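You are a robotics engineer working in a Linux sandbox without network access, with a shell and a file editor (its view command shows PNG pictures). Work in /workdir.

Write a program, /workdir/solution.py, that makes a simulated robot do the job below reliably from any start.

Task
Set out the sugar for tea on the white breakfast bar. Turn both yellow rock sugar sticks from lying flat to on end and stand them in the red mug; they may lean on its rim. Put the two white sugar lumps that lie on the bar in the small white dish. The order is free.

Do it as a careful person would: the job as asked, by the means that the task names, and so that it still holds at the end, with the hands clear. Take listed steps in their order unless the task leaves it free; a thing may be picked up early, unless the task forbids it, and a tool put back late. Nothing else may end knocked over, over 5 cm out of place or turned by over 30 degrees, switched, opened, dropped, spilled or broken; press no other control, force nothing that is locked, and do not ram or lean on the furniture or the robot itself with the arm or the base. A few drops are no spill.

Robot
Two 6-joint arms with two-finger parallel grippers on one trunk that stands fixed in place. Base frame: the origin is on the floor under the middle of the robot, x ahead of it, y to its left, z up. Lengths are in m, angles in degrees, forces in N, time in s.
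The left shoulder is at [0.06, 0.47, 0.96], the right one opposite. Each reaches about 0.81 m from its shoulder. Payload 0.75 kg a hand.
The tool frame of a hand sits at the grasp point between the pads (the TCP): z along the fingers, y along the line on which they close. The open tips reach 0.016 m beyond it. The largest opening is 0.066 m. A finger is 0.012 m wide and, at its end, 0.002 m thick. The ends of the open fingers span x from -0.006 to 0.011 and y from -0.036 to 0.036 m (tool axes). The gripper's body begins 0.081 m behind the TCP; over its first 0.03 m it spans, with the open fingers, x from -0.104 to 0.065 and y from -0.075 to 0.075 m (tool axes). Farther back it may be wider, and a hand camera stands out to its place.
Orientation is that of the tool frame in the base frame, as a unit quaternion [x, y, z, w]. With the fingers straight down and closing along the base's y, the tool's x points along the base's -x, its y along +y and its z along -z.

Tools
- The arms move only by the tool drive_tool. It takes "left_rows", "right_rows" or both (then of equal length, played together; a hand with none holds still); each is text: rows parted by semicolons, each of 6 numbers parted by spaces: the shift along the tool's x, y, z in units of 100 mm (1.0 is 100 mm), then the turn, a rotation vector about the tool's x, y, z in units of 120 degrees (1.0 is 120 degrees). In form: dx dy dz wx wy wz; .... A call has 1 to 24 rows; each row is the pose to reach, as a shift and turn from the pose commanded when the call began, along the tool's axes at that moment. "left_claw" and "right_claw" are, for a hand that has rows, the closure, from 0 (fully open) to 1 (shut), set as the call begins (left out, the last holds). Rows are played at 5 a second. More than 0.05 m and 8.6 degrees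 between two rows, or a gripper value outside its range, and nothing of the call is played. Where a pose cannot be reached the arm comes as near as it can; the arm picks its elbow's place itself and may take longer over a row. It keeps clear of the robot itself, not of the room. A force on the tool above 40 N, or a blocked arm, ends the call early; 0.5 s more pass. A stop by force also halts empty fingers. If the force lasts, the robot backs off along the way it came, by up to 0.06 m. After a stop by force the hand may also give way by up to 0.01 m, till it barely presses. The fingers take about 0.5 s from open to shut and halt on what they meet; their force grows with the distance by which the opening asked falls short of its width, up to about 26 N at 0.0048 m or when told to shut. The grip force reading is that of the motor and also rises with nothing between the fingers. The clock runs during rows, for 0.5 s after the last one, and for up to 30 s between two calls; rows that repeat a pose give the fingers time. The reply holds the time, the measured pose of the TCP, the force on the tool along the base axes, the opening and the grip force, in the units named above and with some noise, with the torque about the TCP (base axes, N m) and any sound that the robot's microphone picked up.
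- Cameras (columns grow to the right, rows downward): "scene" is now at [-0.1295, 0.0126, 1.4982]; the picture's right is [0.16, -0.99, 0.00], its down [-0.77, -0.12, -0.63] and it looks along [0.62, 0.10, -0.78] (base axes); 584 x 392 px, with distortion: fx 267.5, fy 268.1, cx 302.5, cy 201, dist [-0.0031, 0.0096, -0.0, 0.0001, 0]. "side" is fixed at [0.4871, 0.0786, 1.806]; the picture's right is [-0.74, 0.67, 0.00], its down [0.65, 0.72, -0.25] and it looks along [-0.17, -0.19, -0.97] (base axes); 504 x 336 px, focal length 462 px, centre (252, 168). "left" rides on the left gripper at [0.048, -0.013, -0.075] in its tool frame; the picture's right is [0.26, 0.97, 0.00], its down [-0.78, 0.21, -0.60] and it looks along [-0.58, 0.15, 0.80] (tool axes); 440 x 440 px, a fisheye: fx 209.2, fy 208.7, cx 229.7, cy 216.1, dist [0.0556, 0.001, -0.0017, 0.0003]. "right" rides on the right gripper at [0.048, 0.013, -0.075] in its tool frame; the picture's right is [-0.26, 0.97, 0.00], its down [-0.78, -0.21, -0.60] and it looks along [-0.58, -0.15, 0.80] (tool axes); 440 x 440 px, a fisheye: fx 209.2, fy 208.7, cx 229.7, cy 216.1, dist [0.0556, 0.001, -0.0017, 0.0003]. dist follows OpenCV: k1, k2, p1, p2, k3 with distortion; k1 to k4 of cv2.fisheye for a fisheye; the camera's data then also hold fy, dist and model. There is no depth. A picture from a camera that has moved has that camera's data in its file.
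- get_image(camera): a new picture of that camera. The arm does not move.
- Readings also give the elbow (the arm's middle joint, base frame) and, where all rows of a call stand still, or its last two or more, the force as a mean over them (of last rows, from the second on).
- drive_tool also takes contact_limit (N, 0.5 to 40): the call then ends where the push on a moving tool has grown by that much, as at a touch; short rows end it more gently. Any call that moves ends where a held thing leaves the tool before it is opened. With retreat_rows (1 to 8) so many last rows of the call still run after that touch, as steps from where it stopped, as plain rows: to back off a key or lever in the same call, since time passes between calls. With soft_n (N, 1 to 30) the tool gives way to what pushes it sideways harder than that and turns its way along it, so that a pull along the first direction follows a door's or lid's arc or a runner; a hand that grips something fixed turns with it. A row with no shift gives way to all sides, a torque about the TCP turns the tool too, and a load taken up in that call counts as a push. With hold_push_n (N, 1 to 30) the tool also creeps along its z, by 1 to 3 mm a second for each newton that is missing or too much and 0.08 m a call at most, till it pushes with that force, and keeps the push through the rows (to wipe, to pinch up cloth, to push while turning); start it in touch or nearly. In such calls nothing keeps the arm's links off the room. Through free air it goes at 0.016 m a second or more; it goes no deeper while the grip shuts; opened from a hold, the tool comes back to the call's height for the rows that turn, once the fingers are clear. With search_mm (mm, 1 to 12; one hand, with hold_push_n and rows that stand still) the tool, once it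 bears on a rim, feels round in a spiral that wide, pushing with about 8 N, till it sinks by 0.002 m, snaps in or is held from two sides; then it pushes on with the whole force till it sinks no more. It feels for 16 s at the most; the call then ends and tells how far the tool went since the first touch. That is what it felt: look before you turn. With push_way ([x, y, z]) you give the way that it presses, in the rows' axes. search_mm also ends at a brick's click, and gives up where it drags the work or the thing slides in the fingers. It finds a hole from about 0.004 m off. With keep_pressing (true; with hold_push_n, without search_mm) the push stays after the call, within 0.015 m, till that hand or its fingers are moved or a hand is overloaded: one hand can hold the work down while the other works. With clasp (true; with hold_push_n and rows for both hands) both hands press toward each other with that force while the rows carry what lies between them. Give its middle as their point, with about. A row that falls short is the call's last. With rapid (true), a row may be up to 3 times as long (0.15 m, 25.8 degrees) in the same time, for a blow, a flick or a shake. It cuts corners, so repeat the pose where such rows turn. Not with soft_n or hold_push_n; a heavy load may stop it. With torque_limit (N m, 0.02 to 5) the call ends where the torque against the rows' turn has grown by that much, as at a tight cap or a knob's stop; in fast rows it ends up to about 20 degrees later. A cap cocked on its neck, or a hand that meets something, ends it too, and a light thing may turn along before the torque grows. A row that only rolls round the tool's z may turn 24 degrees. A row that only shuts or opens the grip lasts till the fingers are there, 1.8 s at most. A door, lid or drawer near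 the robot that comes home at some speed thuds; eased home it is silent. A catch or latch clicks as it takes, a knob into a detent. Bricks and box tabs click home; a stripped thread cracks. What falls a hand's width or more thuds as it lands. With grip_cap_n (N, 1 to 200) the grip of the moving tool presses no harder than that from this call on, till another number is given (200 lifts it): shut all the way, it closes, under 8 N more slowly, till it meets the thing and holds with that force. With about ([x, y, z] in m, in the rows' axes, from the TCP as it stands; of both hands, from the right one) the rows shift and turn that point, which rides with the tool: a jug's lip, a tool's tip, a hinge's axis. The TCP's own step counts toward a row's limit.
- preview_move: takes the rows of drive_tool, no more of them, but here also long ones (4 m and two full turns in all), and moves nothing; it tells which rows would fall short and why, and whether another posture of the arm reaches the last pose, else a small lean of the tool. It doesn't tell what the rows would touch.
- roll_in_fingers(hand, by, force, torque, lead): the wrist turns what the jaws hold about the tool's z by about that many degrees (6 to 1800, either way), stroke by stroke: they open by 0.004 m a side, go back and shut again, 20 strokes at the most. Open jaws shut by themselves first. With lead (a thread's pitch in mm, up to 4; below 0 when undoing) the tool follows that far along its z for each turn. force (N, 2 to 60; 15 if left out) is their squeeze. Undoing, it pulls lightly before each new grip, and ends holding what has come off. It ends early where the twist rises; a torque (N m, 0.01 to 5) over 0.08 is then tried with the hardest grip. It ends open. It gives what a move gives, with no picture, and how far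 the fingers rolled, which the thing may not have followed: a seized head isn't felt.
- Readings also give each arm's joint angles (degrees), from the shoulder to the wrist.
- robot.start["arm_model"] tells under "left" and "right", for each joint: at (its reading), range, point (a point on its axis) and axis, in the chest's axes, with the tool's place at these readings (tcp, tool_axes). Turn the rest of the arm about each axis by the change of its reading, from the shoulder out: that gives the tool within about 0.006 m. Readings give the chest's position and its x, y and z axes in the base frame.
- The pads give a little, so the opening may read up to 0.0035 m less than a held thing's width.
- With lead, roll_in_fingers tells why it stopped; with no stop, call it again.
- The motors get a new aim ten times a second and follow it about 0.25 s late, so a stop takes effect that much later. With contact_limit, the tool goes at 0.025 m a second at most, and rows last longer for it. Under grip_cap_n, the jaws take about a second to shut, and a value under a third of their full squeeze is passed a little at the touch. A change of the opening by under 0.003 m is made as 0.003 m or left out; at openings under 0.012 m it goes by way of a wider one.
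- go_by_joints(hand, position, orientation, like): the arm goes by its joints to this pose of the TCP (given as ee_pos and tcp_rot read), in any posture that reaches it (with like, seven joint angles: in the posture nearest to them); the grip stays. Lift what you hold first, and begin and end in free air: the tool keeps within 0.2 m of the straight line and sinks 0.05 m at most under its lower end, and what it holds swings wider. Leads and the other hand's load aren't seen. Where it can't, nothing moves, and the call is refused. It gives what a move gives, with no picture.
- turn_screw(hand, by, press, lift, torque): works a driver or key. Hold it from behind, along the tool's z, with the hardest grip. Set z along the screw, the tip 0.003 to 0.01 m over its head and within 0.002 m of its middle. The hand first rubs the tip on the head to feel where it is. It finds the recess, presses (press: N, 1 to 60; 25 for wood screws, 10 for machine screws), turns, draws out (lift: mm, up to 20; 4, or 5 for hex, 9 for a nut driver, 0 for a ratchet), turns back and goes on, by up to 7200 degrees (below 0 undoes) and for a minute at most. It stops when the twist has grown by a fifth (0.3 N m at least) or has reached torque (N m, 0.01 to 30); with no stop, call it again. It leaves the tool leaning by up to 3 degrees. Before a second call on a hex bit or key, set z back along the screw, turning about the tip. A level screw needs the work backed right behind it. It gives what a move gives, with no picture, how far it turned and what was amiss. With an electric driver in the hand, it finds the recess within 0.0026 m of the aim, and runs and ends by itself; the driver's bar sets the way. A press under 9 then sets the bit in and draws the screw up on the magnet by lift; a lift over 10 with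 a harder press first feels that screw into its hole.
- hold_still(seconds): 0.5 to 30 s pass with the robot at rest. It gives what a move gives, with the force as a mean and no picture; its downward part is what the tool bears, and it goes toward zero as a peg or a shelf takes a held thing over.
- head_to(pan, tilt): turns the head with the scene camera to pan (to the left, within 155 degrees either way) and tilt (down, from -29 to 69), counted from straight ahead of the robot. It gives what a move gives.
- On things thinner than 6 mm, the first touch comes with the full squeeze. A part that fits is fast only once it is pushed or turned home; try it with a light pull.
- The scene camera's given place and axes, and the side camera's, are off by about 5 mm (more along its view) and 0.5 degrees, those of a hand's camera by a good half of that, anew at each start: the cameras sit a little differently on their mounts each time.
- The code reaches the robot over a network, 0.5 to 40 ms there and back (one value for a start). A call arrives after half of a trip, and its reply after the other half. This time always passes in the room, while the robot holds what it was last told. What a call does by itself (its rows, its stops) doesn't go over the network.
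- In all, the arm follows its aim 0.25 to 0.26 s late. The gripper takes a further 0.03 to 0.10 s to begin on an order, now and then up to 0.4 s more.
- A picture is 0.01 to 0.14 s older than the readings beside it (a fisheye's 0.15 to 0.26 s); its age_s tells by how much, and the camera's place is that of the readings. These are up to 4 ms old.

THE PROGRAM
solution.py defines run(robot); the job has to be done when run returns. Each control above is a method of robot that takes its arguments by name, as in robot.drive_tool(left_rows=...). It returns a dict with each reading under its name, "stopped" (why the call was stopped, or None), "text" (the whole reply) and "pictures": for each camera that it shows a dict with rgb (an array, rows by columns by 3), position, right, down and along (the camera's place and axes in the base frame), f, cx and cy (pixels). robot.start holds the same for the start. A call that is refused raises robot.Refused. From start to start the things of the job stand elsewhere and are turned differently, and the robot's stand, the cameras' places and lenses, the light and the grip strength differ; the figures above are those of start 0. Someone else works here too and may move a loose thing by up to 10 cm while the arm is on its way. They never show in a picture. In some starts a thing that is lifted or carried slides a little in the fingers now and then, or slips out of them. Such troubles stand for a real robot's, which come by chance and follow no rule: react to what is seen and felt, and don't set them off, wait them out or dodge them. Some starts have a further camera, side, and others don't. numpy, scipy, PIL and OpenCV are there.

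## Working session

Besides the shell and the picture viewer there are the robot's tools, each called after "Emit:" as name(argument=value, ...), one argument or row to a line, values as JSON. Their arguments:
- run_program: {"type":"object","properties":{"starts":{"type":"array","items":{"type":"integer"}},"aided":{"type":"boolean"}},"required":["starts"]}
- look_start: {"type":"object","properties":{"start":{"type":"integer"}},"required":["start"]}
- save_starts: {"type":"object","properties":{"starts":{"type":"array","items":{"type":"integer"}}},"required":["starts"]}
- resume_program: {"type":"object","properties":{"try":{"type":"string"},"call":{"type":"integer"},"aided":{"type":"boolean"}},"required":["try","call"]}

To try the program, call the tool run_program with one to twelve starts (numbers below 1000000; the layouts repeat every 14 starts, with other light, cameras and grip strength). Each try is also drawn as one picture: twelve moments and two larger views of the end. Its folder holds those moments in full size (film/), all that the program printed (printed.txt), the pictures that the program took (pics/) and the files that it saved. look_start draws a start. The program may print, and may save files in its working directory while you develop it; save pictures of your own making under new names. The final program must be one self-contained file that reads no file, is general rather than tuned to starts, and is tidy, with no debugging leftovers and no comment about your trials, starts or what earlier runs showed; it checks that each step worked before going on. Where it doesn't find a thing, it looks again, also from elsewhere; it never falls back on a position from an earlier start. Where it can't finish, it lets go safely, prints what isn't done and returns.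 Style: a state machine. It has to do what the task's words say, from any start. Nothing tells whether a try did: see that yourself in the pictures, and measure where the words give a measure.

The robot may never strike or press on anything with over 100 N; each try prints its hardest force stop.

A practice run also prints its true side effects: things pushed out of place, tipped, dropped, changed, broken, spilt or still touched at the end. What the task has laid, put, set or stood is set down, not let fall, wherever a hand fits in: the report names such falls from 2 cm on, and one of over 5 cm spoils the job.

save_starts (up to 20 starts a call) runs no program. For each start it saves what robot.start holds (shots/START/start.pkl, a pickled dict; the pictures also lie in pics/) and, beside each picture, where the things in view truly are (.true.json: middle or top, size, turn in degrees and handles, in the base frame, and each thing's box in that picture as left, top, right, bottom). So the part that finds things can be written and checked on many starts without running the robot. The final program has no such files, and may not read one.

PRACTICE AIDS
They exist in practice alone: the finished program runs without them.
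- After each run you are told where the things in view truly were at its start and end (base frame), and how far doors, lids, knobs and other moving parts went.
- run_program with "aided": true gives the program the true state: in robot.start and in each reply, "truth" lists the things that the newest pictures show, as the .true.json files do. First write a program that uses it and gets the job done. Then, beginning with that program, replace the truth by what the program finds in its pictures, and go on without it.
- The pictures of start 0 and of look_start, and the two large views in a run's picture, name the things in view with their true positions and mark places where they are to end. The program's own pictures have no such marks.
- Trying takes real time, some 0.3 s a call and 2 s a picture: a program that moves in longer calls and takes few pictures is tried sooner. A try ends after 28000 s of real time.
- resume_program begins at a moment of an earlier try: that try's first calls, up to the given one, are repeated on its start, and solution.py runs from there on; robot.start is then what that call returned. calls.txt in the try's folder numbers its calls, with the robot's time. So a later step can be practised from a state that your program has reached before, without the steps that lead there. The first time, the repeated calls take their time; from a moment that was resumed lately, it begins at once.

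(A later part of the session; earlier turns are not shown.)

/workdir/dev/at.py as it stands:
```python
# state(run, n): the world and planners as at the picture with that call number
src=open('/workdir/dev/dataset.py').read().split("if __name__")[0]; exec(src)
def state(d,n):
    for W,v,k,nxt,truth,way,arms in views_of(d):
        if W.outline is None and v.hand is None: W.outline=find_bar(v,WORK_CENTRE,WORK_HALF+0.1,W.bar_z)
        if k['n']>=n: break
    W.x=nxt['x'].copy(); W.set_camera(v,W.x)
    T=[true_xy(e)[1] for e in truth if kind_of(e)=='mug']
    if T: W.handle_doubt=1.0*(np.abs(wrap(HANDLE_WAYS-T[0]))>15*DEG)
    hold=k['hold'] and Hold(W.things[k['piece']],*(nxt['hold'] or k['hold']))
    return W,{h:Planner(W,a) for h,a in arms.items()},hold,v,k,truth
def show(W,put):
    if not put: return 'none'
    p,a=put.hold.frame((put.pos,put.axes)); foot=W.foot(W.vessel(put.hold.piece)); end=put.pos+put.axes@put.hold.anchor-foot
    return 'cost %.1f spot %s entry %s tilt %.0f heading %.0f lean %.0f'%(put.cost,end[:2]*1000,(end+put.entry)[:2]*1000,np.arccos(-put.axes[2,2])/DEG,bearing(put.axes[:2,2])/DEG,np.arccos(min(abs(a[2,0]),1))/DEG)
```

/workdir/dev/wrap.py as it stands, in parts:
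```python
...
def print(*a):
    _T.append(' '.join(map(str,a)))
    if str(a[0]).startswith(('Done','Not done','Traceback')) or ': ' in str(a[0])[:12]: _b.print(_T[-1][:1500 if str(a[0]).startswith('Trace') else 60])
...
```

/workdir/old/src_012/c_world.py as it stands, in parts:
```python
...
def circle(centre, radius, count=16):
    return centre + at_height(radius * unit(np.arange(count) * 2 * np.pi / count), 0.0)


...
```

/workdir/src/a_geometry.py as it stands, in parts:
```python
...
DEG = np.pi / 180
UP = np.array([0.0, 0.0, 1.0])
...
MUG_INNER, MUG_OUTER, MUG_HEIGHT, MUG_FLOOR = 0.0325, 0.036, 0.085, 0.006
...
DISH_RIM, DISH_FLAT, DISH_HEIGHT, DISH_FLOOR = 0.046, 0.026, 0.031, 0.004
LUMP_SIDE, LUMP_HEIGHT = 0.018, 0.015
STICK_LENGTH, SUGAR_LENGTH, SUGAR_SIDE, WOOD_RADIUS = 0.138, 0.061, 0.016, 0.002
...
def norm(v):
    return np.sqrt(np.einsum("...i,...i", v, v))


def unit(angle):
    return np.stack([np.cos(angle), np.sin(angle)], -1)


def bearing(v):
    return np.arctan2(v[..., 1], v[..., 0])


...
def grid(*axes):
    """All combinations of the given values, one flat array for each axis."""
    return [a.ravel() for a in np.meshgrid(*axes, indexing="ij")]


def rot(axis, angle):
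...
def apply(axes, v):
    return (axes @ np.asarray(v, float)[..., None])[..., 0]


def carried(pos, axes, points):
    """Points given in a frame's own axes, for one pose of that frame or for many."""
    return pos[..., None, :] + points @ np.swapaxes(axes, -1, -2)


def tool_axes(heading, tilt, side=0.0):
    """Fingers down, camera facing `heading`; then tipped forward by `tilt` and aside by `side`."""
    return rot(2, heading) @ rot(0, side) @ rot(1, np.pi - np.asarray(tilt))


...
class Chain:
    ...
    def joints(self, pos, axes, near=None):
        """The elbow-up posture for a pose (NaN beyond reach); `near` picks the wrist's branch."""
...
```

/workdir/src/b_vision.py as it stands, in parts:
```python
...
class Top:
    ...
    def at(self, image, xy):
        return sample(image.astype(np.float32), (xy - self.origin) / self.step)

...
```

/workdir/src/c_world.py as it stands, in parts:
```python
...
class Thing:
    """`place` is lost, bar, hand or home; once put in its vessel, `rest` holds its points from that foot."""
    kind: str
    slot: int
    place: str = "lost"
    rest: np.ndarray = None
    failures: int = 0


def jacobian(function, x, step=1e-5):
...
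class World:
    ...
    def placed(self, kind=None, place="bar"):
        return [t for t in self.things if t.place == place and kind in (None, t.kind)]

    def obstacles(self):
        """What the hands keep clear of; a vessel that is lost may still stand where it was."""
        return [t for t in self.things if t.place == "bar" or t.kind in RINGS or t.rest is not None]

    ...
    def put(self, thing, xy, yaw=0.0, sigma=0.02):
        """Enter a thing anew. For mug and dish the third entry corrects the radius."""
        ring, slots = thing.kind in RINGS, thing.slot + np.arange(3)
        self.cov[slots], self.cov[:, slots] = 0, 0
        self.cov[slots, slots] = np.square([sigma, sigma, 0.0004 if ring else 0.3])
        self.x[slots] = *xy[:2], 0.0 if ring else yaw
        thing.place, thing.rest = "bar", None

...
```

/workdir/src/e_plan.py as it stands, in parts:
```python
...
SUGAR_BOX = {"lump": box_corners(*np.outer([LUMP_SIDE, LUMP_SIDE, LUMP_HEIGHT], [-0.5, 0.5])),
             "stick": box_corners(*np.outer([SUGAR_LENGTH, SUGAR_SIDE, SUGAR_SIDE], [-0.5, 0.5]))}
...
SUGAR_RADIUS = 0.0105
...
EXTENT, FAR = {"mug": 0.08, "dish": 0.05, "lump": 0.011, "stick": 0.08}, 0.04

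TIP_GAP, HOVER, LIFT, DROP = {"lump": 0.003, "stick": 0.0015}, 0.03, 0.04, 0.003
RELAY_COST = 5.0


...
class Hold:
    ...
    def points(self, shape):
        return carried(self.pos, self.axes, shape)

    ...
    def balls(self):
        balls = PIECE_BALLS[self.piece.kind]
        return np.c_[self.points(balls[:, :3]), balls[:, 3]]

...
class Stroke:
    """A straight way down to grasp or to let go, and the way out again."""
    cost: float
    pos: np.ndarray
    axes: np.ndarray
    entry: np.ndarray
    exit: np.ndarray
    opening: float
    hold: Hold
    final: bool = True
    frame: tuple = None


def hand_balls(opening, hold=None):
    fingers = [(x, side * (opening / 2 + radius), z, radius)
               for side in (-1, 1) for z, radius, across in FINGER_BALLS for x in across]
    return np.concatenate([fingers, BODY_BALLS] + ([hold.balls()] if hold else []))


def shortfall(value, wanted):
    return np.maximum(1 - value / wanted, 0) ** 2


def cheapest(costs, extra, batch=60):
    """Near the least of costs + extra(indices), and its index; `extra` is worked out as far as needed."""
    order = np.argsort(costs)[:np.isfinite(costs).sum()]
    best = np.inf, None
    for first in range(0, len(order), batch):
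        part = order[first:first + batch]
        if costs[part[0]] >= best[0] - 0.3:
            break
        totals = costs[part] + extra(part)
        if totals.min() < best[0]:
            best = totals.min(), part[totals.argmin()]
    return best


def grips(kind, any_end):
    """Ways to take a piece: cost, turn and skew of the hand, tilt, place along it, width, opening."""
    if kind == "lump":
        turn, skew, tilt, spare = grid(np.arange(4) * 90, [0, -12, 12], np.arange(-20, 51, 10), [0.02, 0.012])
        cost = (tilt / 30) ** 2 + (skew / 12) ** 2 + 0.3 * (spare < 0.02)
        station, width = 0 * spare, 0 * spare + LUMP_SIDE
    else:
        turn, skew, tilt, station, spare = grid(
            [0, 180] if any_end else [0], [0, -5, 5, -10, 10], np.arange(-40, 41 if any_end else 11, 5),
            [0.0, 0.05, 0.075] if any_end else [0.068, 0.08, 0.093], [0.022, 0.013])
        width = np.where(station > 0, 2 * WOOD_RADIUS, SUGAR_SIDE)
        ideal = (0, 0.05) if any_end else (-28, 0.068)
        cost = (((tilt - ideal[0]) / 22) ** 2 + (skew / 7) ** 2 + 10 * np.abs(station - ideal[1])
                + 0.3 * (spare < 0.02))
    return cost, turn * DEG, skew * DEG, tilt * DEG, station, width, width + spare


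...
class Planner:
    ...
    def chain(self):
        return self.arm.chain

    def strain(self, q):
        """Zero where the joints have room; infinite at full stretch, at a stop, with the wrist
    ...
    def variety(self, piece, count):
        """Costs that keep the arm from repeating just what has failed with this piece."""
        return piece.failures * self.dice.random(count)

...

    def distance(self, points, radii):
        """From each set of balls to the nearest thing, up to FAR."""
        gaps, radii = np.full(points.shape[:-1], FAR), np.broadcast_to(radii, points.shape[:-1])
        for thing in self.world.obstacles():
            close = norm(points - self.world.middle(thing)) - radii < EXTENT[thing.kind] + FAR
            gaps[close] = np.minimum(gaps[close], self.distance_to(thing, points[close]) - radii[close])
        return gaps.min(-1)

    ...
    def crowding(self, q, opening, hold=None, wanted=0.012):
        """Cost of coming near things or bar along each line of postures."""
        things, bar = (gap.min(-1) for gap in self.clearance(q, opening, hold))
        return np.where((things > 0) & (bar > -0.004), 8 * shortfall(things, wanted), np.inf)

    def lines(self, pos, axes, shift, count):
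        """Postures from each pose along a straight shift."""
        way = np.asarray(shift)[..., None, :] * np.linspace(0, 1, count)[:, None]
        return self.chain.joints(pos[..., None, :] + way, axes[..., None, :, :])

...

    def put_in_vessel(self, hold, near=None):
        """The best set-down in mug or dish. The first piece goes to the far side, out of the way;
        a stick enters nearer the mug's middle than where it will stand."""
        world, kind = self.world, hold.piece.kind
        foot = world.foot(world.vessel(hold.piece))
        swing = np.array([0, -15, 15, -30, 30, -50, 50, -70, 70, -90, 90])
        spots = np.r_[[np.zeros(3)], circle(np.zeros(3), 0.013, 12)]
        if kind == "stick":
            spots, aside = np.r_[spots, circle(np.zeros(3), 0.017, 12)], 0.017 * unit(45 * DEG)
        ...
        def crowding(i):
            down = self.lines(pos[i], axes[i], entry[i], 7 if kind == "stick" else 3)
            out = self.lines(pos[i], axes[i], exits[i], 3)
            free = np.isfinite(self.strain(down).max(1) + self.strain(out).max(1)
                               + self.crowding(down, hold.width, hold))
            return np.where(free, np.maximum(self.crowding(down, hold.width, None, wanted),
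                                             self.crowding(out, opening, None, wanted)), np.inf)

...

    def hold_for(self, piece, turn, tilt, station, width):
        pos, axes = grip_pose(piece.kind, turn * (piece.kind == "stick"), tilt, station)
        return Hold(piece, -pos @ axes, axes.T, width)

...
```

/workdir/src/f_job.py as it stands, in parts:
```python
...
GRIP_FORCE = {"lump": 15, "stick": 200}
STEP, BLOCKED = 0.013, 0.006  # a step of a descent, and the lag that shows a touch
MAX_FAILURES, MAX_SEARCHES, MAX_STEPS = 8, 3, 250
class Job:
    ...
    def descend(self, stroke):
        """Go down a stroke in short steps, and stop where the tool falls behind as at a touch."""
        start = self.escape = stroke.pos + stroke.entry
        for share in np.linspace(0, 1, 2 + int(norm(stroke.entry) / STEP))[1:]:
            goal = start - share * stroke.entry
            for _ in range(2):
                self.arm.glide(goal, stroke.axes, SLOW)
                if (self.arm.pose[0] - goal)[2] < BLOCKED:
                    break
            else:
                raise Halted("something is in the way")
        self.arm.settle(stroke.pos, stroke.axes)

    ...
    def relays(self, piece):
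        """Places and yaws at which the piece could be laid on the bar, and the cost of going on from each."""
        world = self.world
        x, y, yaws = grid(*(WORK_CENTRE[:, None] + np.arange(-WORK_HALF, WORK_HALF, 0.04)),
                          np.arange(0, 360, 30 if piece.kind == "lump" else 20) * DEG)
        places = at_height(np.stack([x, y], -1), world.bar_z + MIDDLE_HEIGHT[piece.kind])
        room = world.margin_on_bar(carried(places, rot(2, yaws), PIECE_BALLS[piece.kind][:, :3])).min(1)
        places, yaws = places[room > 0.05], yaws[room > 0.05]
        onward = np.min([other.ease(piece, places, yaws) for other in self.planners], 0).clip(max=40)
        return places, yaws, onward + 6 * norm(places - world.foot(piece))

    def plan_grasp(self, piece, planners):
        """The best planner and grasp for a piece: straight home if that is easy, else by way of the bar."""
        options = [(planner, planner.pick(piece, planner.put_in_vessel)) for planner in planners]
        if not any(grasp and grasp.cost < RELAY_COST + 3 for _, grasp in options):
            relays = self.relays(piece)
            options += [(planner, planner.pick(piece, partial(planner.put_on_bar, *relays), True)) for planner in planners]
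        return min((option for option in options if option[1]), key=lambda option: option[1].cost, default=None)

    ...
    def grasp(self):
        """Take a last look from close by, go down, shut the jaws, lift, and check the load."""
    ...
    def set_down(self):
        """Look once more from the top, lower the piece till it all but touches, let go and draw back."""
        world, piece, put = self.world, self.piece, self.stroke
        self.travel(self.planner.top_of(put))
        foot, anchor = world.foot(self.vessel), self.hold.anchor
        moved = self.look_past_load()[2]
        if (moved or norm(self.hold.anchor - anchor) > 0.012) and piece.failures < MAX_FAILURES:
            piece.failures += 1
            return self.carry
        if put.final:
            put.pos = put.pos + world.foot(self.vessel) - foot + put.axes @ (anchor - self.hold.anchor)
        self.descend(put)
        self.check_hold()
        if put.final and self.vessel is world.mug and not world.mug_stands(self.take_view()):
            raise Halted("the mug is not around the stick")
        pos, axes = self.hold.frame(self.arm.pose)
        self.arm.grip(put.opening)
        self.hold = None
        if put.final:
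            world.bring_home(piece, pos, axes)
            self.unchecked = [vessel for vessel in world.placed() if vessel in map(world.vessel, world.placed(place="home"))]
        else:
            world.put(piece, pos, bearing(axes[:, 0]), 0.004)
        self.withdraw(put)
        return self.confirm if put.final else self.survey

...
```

```bash
cd /workdir && cat > dev/ed.py <<'EOF'
def sub(p,*pairs):
    s=open(p).read()
    for a,b in pairs:
        assert s.count(a)==1,(p,a,s.count(a))
        s=s.replace(a,b)
    open(p,'w').write(s)
def span(p,a,b,new):
    s=open(p).read(); i=s.index(a); j=s.index(b,i)
    open(p,'w').write(s[:i]+new+s[j:])
EOF
python3 - <<'EOF'
exec(open('/workdir/dev/ed.py').read())
span('src/e_plan.py','    def put_in_vessel(self','    def hold_for(self','''    def fit_in_vessel(self, hold, vessel, pos, axes, entry):
        """For each set-down, the cost of the load's way in. It has to clear the vessel; a piece in there gives way."""
        load = hold.balls()
        way = carried(pos, axes, load[:, :3])[:, None] + entry[:, None, None] * np.linspace(0, 1, 7)[:, None, None]
        gaps = self.distance(way, load[:, 3])
        cost = 3 * shortfall(gaps[:, 0], VESSEL_GAP) + shortfall(gaps.min(1), 0.004)
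        return np.where(self.distance(way, load[:, 3], [vessel]).min(1) > 0, cost, np.inf)

    def put_in_vessel(self, hold, near=None):
        """The best set-down in mug or dish. The first piece goes to the far side, out of the way;
        a stick enters nearer the mug's middle than where it will stand."""
        world, kind, vessel = self.world, hold.piece.kind, self.world.vessel(hold.piece)
        foot, swing = world.foot(vessel), np.array([0, -15, 15, -30, 30, -50, 50, -70, 70, -90, 90])
        spots = np.concatenate([circle(np.zeros(3), radius, 12) for radius in SPOT_RADII[kind]])
        if kind == "stick":
            swing, lean, spot, inward, drop = grid(swing, [0, 5, -5, 9, 15, 22], range(len(spots)), [1, 0.5, 0], [DROP])
            tilt = np.pi / 2 - np.arctan2(-hold.axes[2, 0], -hold.axes[0, 0]) - lean * DEG
            cost, rise, floor = (lean / 9) ** 2, MUG_HEIGHT - MUG_FLOOR + 0.018, MUG_FLOOR
            opening, aside = hold.width + 0.014, 0.016 * unit(45 * DEG)
        else:
            swing, tilt, spot, inward, drop = grid(swing, np.r_[-10:30:10, 30:71:5] * DEG, range(len(spots)), [0],
                                                   [DROP, 0.007, 0.011, 0.016])
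            level = (tool_axes(0, tilt) @ hold.axes)[:, 2, 2]
            cost = 3 * (1 - level) + tilt ** 2 + ((drop - DROP) / 0.005) ** 2
            rise, floor, opening, aside = DISH_HEIGHT + 0.008, DISH_FLOOR, hold.width + 0.008, np.array([0.013, 0])
        if not world.placed(kind, "home"):
            cost += 200 * (norm(np.c_[spots[:, 0], np.abs(spots[:, 1])] - aside) + abs(norm(spots) - norm(aside)))[spot]
        azimuth = self.azimuth(foot)
        axes, spot = tool_axes(azimuth + swing * DEG, tilt), apply(rot(2, azimuth), spots[spot])
        pos = foot + spot - apply(axes, hold.anchor)
        pos[:, 2] += foot[2] + floor + drop - carried(pos, axes, hold.points(SUGAR_BOX[kind]))[..., 2].min(1)
        entry = UP * (rise - drop[:, None]) - spot * inward[:, None]
        exits = -axes[..., 2] * 0.045 if kind == "stick" else entry + UP * 0.015
        ends = self.lines(pos, axes, entry, 2)
        cost += (swing / 70) ** 2 + self.strain(ends).max(1) + self.variety(hold.piece, len(cost))
        if kind == "stick":
            mouth = foot + spot * (1 - 0.8 * inward[:, None]) + UP * (MUG_HEIGHT - 0.005)
            cost += 10 * shortfall(self.distance(mouth[:, None], SUGAR_RADIUS), 0.02)
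        if near is not None:
            cost += np.nan_to_num(norm(ends[:, 1] - near)) / (100 * DEG)

        def load_cost(i):
            return self.fit_in_vessel(hold, vessel, pos[i], axes[i], entry[i])

        def hand_cost(i):
            down = self.lines(pos[i], axes[i], entry[i], 7 if kind == "stick" else 3)
            out = self.lines(pos[i], axes[i], exits[i], 3)
            tight = np.maximum(self.crowding(down, hold.width, None, VESSEL_GAP),
                               self.crowding(out, opening, None, VESSEL_GAP))
            return np.where(np.isfinite(self.strain(down).max(1) + self.strain(out).max(1)), tight, np.inf)

        cost, k = cheapest(cost, load_cost, hand_cost)
        return k is not None and Stroke(cost, pos[k], axes[k], entry[k], exits[k], opening, hold)

''')
span('src/e_plan.py','def cheapest(','def grips(','''def cheapest(costs, *extras, batch=60):
    """Near the least of costs + extras, and its index. Each extra, a function of indices that
    is never negative, is worked out only for those options that can still win."""
    order = np.argsort(costs)[:np.isfinite(costs).sum()]
    best = np.inf, None
    for first in range(0, len(order), batch):
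        part = order[first:first + batch]
        totals = costs[part]
        for extra in extras:
            hopeful = totals < best[0] - 0.3
            part, totals = part[hopeful], totals[hopeful]
            if len(part):
                totals = totals + extra(part)
        if len(part) and totals.min() < best[0]:
            best = totals.min(), part[totals.argmin()]
    return best


''')
sub('src/e_plan.py',('''    def distance(self, points, radii):
        """From each set of balls to the nearest thing, up to FAR."""''','''    def distance(self, points, radii, things=None):
        """From each set of balls to the nearest thing, up to FAR."""'''),
('for thing in self.world.obstacles():\n            close','for thing in things or self.world.obstacles():\n            close'),
('RELAY_COST = 5.0\n','''SPOT_RADII, VESSEL_GAP = {"lump": (0.013, 0.019), "stick": (0.012, 0.016, 0.02)}, 0.009
RELAY_COST, HOPELESS = 5.0, 40.0
'''))
sub('src/f_job.py',('.clip(max=40)','.clip(max=HOPELESS)'),
('''        return min((option for option in options if option[1]), key=lambda option: option[1].cost, default=None)''',
'''        options = [(planner, grasp) for planner, grasp in options if grasp and (grasp.final or grasp.cost < HOPELESS)]
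        return min(options, key=lambda option: option[1].cost, default=None)'''),
('''            world.put(piece, pos, bearing(axes[:, 0]), 0.004)
''','''            world.put(piece, pos, bearing(axes[:, 0]), 0.004)
            piece.failures, piece.relaid = piece.failures + piece.relaid, True
'''))
sub('src/c_world.py',('''    failures: int = 0
''','''    failures: int = 0
    relaid: bool = False
'''))
EOF
cat > /tmp/q.py <<'EOF'
exec(open('/workdir/dev/at.py').read())
W,P,hold,v,k,truth=state('runs/020_start307',108); p=P['right']
piece=W.things[5]; first=W.things[4]; print(first.rest*1000)
hold=p.hold_for(piece,np.array(0.),np.array(-25*DEG),np.array(0.068),0.004); piece.place='hand'
t=time.time(); print(show(W,p.put_in_vessel(hold)),time.time()-t)
for end,top in (((0,0),(0,0)),((5,0),(5,0)),((10,0),(10,0)),((14,0),(14,0)),((-14,0),(-14,0)),((20,0),(-60,0)),((0,20),(0,-60)),((0,0),(55,0)),((0,0),(-55,0))):
    a=np.r_[np.array(top)-end,0]/1000; a[2]=np.sqrt(STICK_LENGTH**2-a@a); first.rest=np.r_[np.array(end)/1000,MUG_FLOOR]+np.outer([0,SUGAR_LENGTH/STICK_LENGTH,1],a)
    t=time.time(); print(end,top,show(W,p.put_in_vessel(hold)),'%.2f'%(time.time()-t))
first.place='lost'; first.rest=None
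t=time.time(); print('first',show(W,p.put_in_vessel(hold)),'%.2f'%(time.time()-t))
p=P['left']; piece=W.things[3]; piece.place='hand'; piece.rest=None; hold=p.hold_for(piece,np.array(0.),np.array(10*DEG),np.array(0.),0.018)
for xy in ((0,0),(4,0),(8,0),(13,0),(-13,0),(0,13)):
    W.things[2].rest=np.r_[np.array(xy)/1000,DISH_FLOOR+LUMP_HEIGHT/2]
    t=time.time(); put=p.put_in_vessel(hold); print('lump',xy,show(W,put),'z %.1f'%((put.pos+put.axes@hold.pos)[2]*1000-W.bar_z*1000-11.5),'%.2f'%(time.time()-t))
W.things[2].place='lost'; W.things[2].rest=None; print('first',show(W,p.put_in_vessel(hold)))
EOF
OMP_NUM_THREADS=1 python3 /tmp/q.py; cat dev/t_plan2.py
```

```text
[[  3.    0.    6. ]
 [  4.    3.6  66.9]
 [  5.2   8.1 143.7]]
cost 8.9 spot [-12.5 -15.6] entry [-6.3 -7.8] tilt 65 heading -9 lean 0 0.12296223640441895
(0, 0) (0, 0) cost 13.5 spot [ -3.  -19.8] entry [ -3.  -19.8] tilt 65 heading 51 lean 0 0.26
(5, 0) (5, 0) cost 8.8 spot [-15.8   2.4] entry [-15.8   2.4] tilt 70 heading -9 lean 5 0.10
(10, 0) (10, 0) cost 5.2 spot [-19.8   3. ] entry [-9.9  1.5] tilt 60 heading -9 lean 5 0.06
(14, 0) (14, 0) cost 3.0 spot [-15.8   2.4] entry [-7.9  1.2] tilt 65 heading -9 lean 0 0.05
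(-14, 0) (-14, 0) cost 3.6 spot [15.8 -2.4] entry [ 7.9 -1.2] tilt 70 heading 71 lean 5 0.07
(20, 0) (-60, 0) cost 10.0 spot [ -3.  -19.8] entry [-1.5 -9.9] tilt 65 heading 51 lean 0 0.71
(0, 20) (0, -60) cost 9.4 spot [-19.8   3. ] entry [-9.9  1.5] tilt 65 heading 51 lean 0 0.66
(0, 0) (55, 0) cost 3.0 spot [-19.8   3. ] entry [ 0. -0.] tilt 65 heading 51 lean 0 0.15
(0, 0) (-55, 0) cost 3.0 spot [19.8 -3. ] entry [-0.  0.] tilt 65 heading 51 lean 0 0.15
first cost 1.4 spot [ 12.5 -10. ] entry [-0.  0.] tilt 65 heading -9 lean 0 0.05
lump (0, 0) cost 5.0 spot [ 14.4 -12.4] entry [ 14.4 -12.4] tilt 35 heading -41 lean 65 z 10.1 0.25
lump (4, 0) cost 3.9 spot [-14.4  12.4] entry [-14.4  12.4] tilt 0 heading -41 lean 80 z 8.4 0.34
lump (8, 0) cost 3.0 spot [-14.4  12.4] entry [-14.4  12.4] tilt 0 heading -41 lean 80 z 8.4 0.25
lump (13, 0) cost 1.3 spot [-12.8   2.4] entry [-12.8   2.4] tilt 10 heading -11 lean 90 z 3.0 0.07
lump (-13, 0) cost 1.0 spot [12.8 -2.4] entry [12.8 -2.4] tilt 20 heading -11 lean 80 z 4.4 0.07
lump (0, 13) cost 1.1 spot [  4.3 -12.3] entry [  4.3 -12.3] tilt 20 heading -71 lean 80 z 4.4 0.07
first cost 0.4 spot [ 9.8 -8.5] entry [ 9.8 -8.5] tilt 20 heading -41 lean 80
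__name__='x'; exec(open('/workdir/dev/t_plan.py').read())
for d in sys.argv[1:]:
    W,P=setup(d); J=Job.__new__(Job); J.world=W; J.planners=list(P.values()); print('start',d,'mug',W.xy(W.mug)*100,'dish',W.xy(W.dish)*100)
    for piece in W.pieces:
      for rep in range(3):
        t0=time.time(); o=J.plan_grasp(piece,J.planners)
        if not o: print('  ',piece.kind,W.xy(piece)*100,round(W.yaw(piece)/DEG),'NONE'); piece.place='lost'; break
        pl,g=o; t1=time.time()-t0; J.planner=pl; J.piece=piece; J.vessel=W.vessel(piece); J.stroke=g; J.hold=g.hold; piece.place='hand'; J.replan_put(); put=J.stroke
        print('  ',piece.kind,W.xy(piece)*100,round(W.yaw(piece)/DEG),pl.arm.hand,g.final,'cost %.1f (put %.1f)'%(g.cost,put.cost),'pick',desc(pl,g),'| put',desc(pl,put),'%.1fs'%t1)
        if not put.final:
            W.put(piece,put.pos+put.axes@g.hold.pos,bearing(put.axes@g.hold.axes[:,0])); continue
        piece.place='home'; foot=W.foot(W.vessel(piece))
        if piece.kind=='lump': piece.rest=at_height(put.pos+put.axes@g.hold.pos-foot,.0115)
        else: e=put.pos+put.axes@g.hold.points(STICK_LINE)[0]-foot; piece.rest=e+np.outer([0,SUGAR_LENGTH,STICK_LENGTH],UP)
        break
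```

```bash
cd /workdir && python3 - <<'EOF'
exec(open('/workdir/dev/ed.py').read())
sub('src/e_plan.py',
('''        way = carried(pos, axes, load[:, :3])[:, None] + entry[:, None, None] * np.linspace(0, 1, 7)[:, None, None]
        gaps = self.distance(way, load[:, 3])
        cost = 3 * shortfall(gaps[:, 0], VESSEL_GAP) + shortfall(gaps.min(1), 0.004)
        return np.where(self.distance(way, load[:, 3], [vessel]).min(1) > 0, cost, np.inf)
''','''        way = carried(pos, axes, load[:, :3])[:, None] + way_down(entry)[:, :, None]
        tight = shortfall(self.distance(way, load[:, 3]), VESSEL_GAP)
        free = self.distance(way, load[:, 3], [vessel]).min(1) > 0
        return np.where(free, 1.5 * (tight[:, 0] + tight[:, -1]), np.inf)
'''),
('''self.distance(mouth[:, None], SUGAR_RADIUS), 0.02)''','''self.distance(mouth[:, None], SUGAR_RADIUS, [vessel]), 0.02)'''),
('''            down = self.lines(pos[i], axes[i], entry[i], 7 if kind == "stick" else 3)
''','''            down = self.chain.joints(pos[i, None] + way_down(entry[i]), axes[i, None])
'''),
('''def hand_balls(''','''def way_down(entry):
    """Offsets from a stroke's end in short steps, top first. A level shift is made just under the mug's rim."""
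    share = np.linspace(0, 1, 2 + int(entry[..., 2].max() / STEP))
    level = np.interp(share, [0.2, 0.37], [1, 0])
    return entry[..., None, :] * np.stack([level, level, 1 - share], -1)


def hand_balls('''),
('''TIP_GAP, HOVER, LIFT, DROP = {"lump": 0.003, "stick": 0.0015}, 0.03, 0.04, 0.003''','''TIP_GAP, HOVER, LIFT, DROP, STEP = {"lump": 0.003, "stick": 0.0015}, 0.03, 0.04, 0.003, 0.013'''),
('''    """A straight way down to grasp or to let go, and the way out again."""''','''    """A pose at which to grasp or let go, with the offsets of the way in and the way out."""'''))
sub('src/f_job.py',('''STEP, BLOCKED = 0.013, 0.006  # a step of a descent, and the lag that shows a touch''','''BLOCKED = 0.006  # the lag in a descent that shows a touch'''),
('''        start = self.escape = stroke.pos + stroke.entry
        for share in np.linspace(0, 1, 2 + int(norm(stroke.entry) / STEP))[1:]:
            goal = start - share * stroke.entry
''','''        self.escape, *goals = stroke.pos + way_down(stroke.entry)
        for goal in goals:
'''))
EOF
OMP_NUM_THREADS=1 python3 /tmp/q.py
```

```text
[[  3.    0.    6. ]
 [  4.    3.6  66.9]
 [  5.2   8.1 143.7]]
cost 4.0 spot [-12.5 -15.6] entry [-6.3 -7.8] tilt 65 heading -9 lean 0 0.4125704765319824
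(0, 0) (0, 0) cost 7.0 spot [ -3.  -19.8] entry [-1.5 -9.9] tilt 65 heading 51 lean 0 0.59
(5, 0) (5, 0) cost 4.5 spot [-15.8   2.4] entry [-7.9  1.2] tilt 65 heading -9 lean 0 0.54
(10, 0) (10, 0) cost 2.2 spot [-15.8   2.4] entry [-7.9  1.2] tilt 65 heading 51 lean 0 0.23
(14, 0) (14, 0) cost 1.4 spot [-14.9  -5.8] entry [0. 0.] tilt 65 heading 51 lean 0 0.15
(-14, 0) (-14, 0) cost 1.8 spot [ 12.5 -10. ] entry [-0.  0.] tilt 65 heading 71 lean 0 0.22
(20, 0) (-60, 0) cost 2.2 spot [ -3.  -19.8] entry [ 0. -0.] tilt 65 heading 51 lean 0 0.22
(0, 20) (0, -60) cost 2.2 spot [-19.8   3. ] entry [ 0. -0.] tilt 65 heading -9 lean 0 0.24
(0, 0) (55, 0) cost 1.4 spot [-12.5 -15.6] entry [-0.  0.] tilt 65 heading -9 lean 0 0.14
(0, 0) (-55, 0) cost 1.2 spot [19.8 -3. ] entry [-0.  0.] tilt 65 heading 51 lean 0 0.12
first cost 1.2 spot [ 12.5 -10. ] entry [-0.  0.] tilt 65 heading -9 lean 0 0.05
lump (0, 0) cost 2.9 spot [ 14.4 -12.4] entry [ 14.4 -12.4] tilt 35 heading -41 lean 65 z 10.1 0.22
lump (4, 0) cost 3.0 spot [-14.4  12.4] entry [-14.4  12.4] tilt 0 heading -41 lean 80 z 8.4 0.32
lump (8, 0) cost 2.2 spot [-12.8   2.4] entry [-12.8   2.4] tilt 10 heading -11 lean 90 z 3.0 0.22
lump (13, 0) cost 1.1 spot [-12.8   2.4] entry [-12.8   2.4] tilt 10 heading -11 lean 90 z 3.0 0.09
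lump (-13, 0) cost 0.8 spot [12.8 -2.4] entry [12.8 -2.4] tilt 20 heading -11 lean 80 z 4.4 0.07
lump (0, 13) cost 0.8 spot [  4.3 -12.3] entry [  4.3 -12.3] tilt 20 heading -71 lean 80 z 4.4 0.08
first cost 0.3 spot [ 9.8 -8.5] entry [ 9.8 -8.5] tilt 20 heading -41 lean 80
```

```bash
cd /workdir; ls; ls src dev runs | head -150; cat dev/build.sh
```

```text
dev
old
pics
runs
shots
solution.py
src
start0
dev:
at.py
base.py
build.sh
cam.py
dataset.py
ed.py
exp1.py
exp2.py
exp3.py
exp4.py
fit2.py
fitmodel.py
force.py
fric.py
held.py
load.py
mont.py
moves.py
pics.py
see.py
steps.py
t_bar.py
t_chi.py
t_conf.py
t_count.py
t_detect.py
t_heldpics.py
t_hold.py
t_inhand.py
t_lump.py
t_plan.py
t_plan2.py
t_put.py
t_rel.py
t_replay.py
t_ring.py
t_scene.py
t_sight.py
t_stand.py
t_world.py
truepose.py
two.sh
view.py
wrap.py

runs:
003_start0
004_start0
004_start10
004_start13
007_start0
008_start10
009_start13
010_start13
011_start0
011_start1
011_start2
011_start3
011_start4
011_start5
012_start3
013_start6
013_start7
014_start10
014_start11
014_start12
014_start13
014_start8
014_start9
015_start0
015_start1
015_start2
015_start3
015_start4
015_start5
015_start6
016_start1
016_start211
016_start212
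016_start213
016_start219
016_start220
016_start222
016_start4
017_start4
018_start1
018_start211
018_start212
018_start213
018_start219
018_start220
018_start222
019_start219
020_start300
020_start301
020_start302
020_start303
020_start304
020_start305
020_start306
020_start307
020_start308
020_start309
020_start310
020_start311

src:
a_geometry.py
b_vision.py
c_world.py
d_arm.py
e_plan.py
f_job.py
#!/bin/sh
cd /workdir
if [ "$1" = final ]; then cat src/[a-y]_*.py > solution.py; else cat src/[a-y]_*.py dev/wrap.py > solution.py; fi
python3 -c "import ast;ast.parse(open('solution.py').read())" && wc -l solution.py
```

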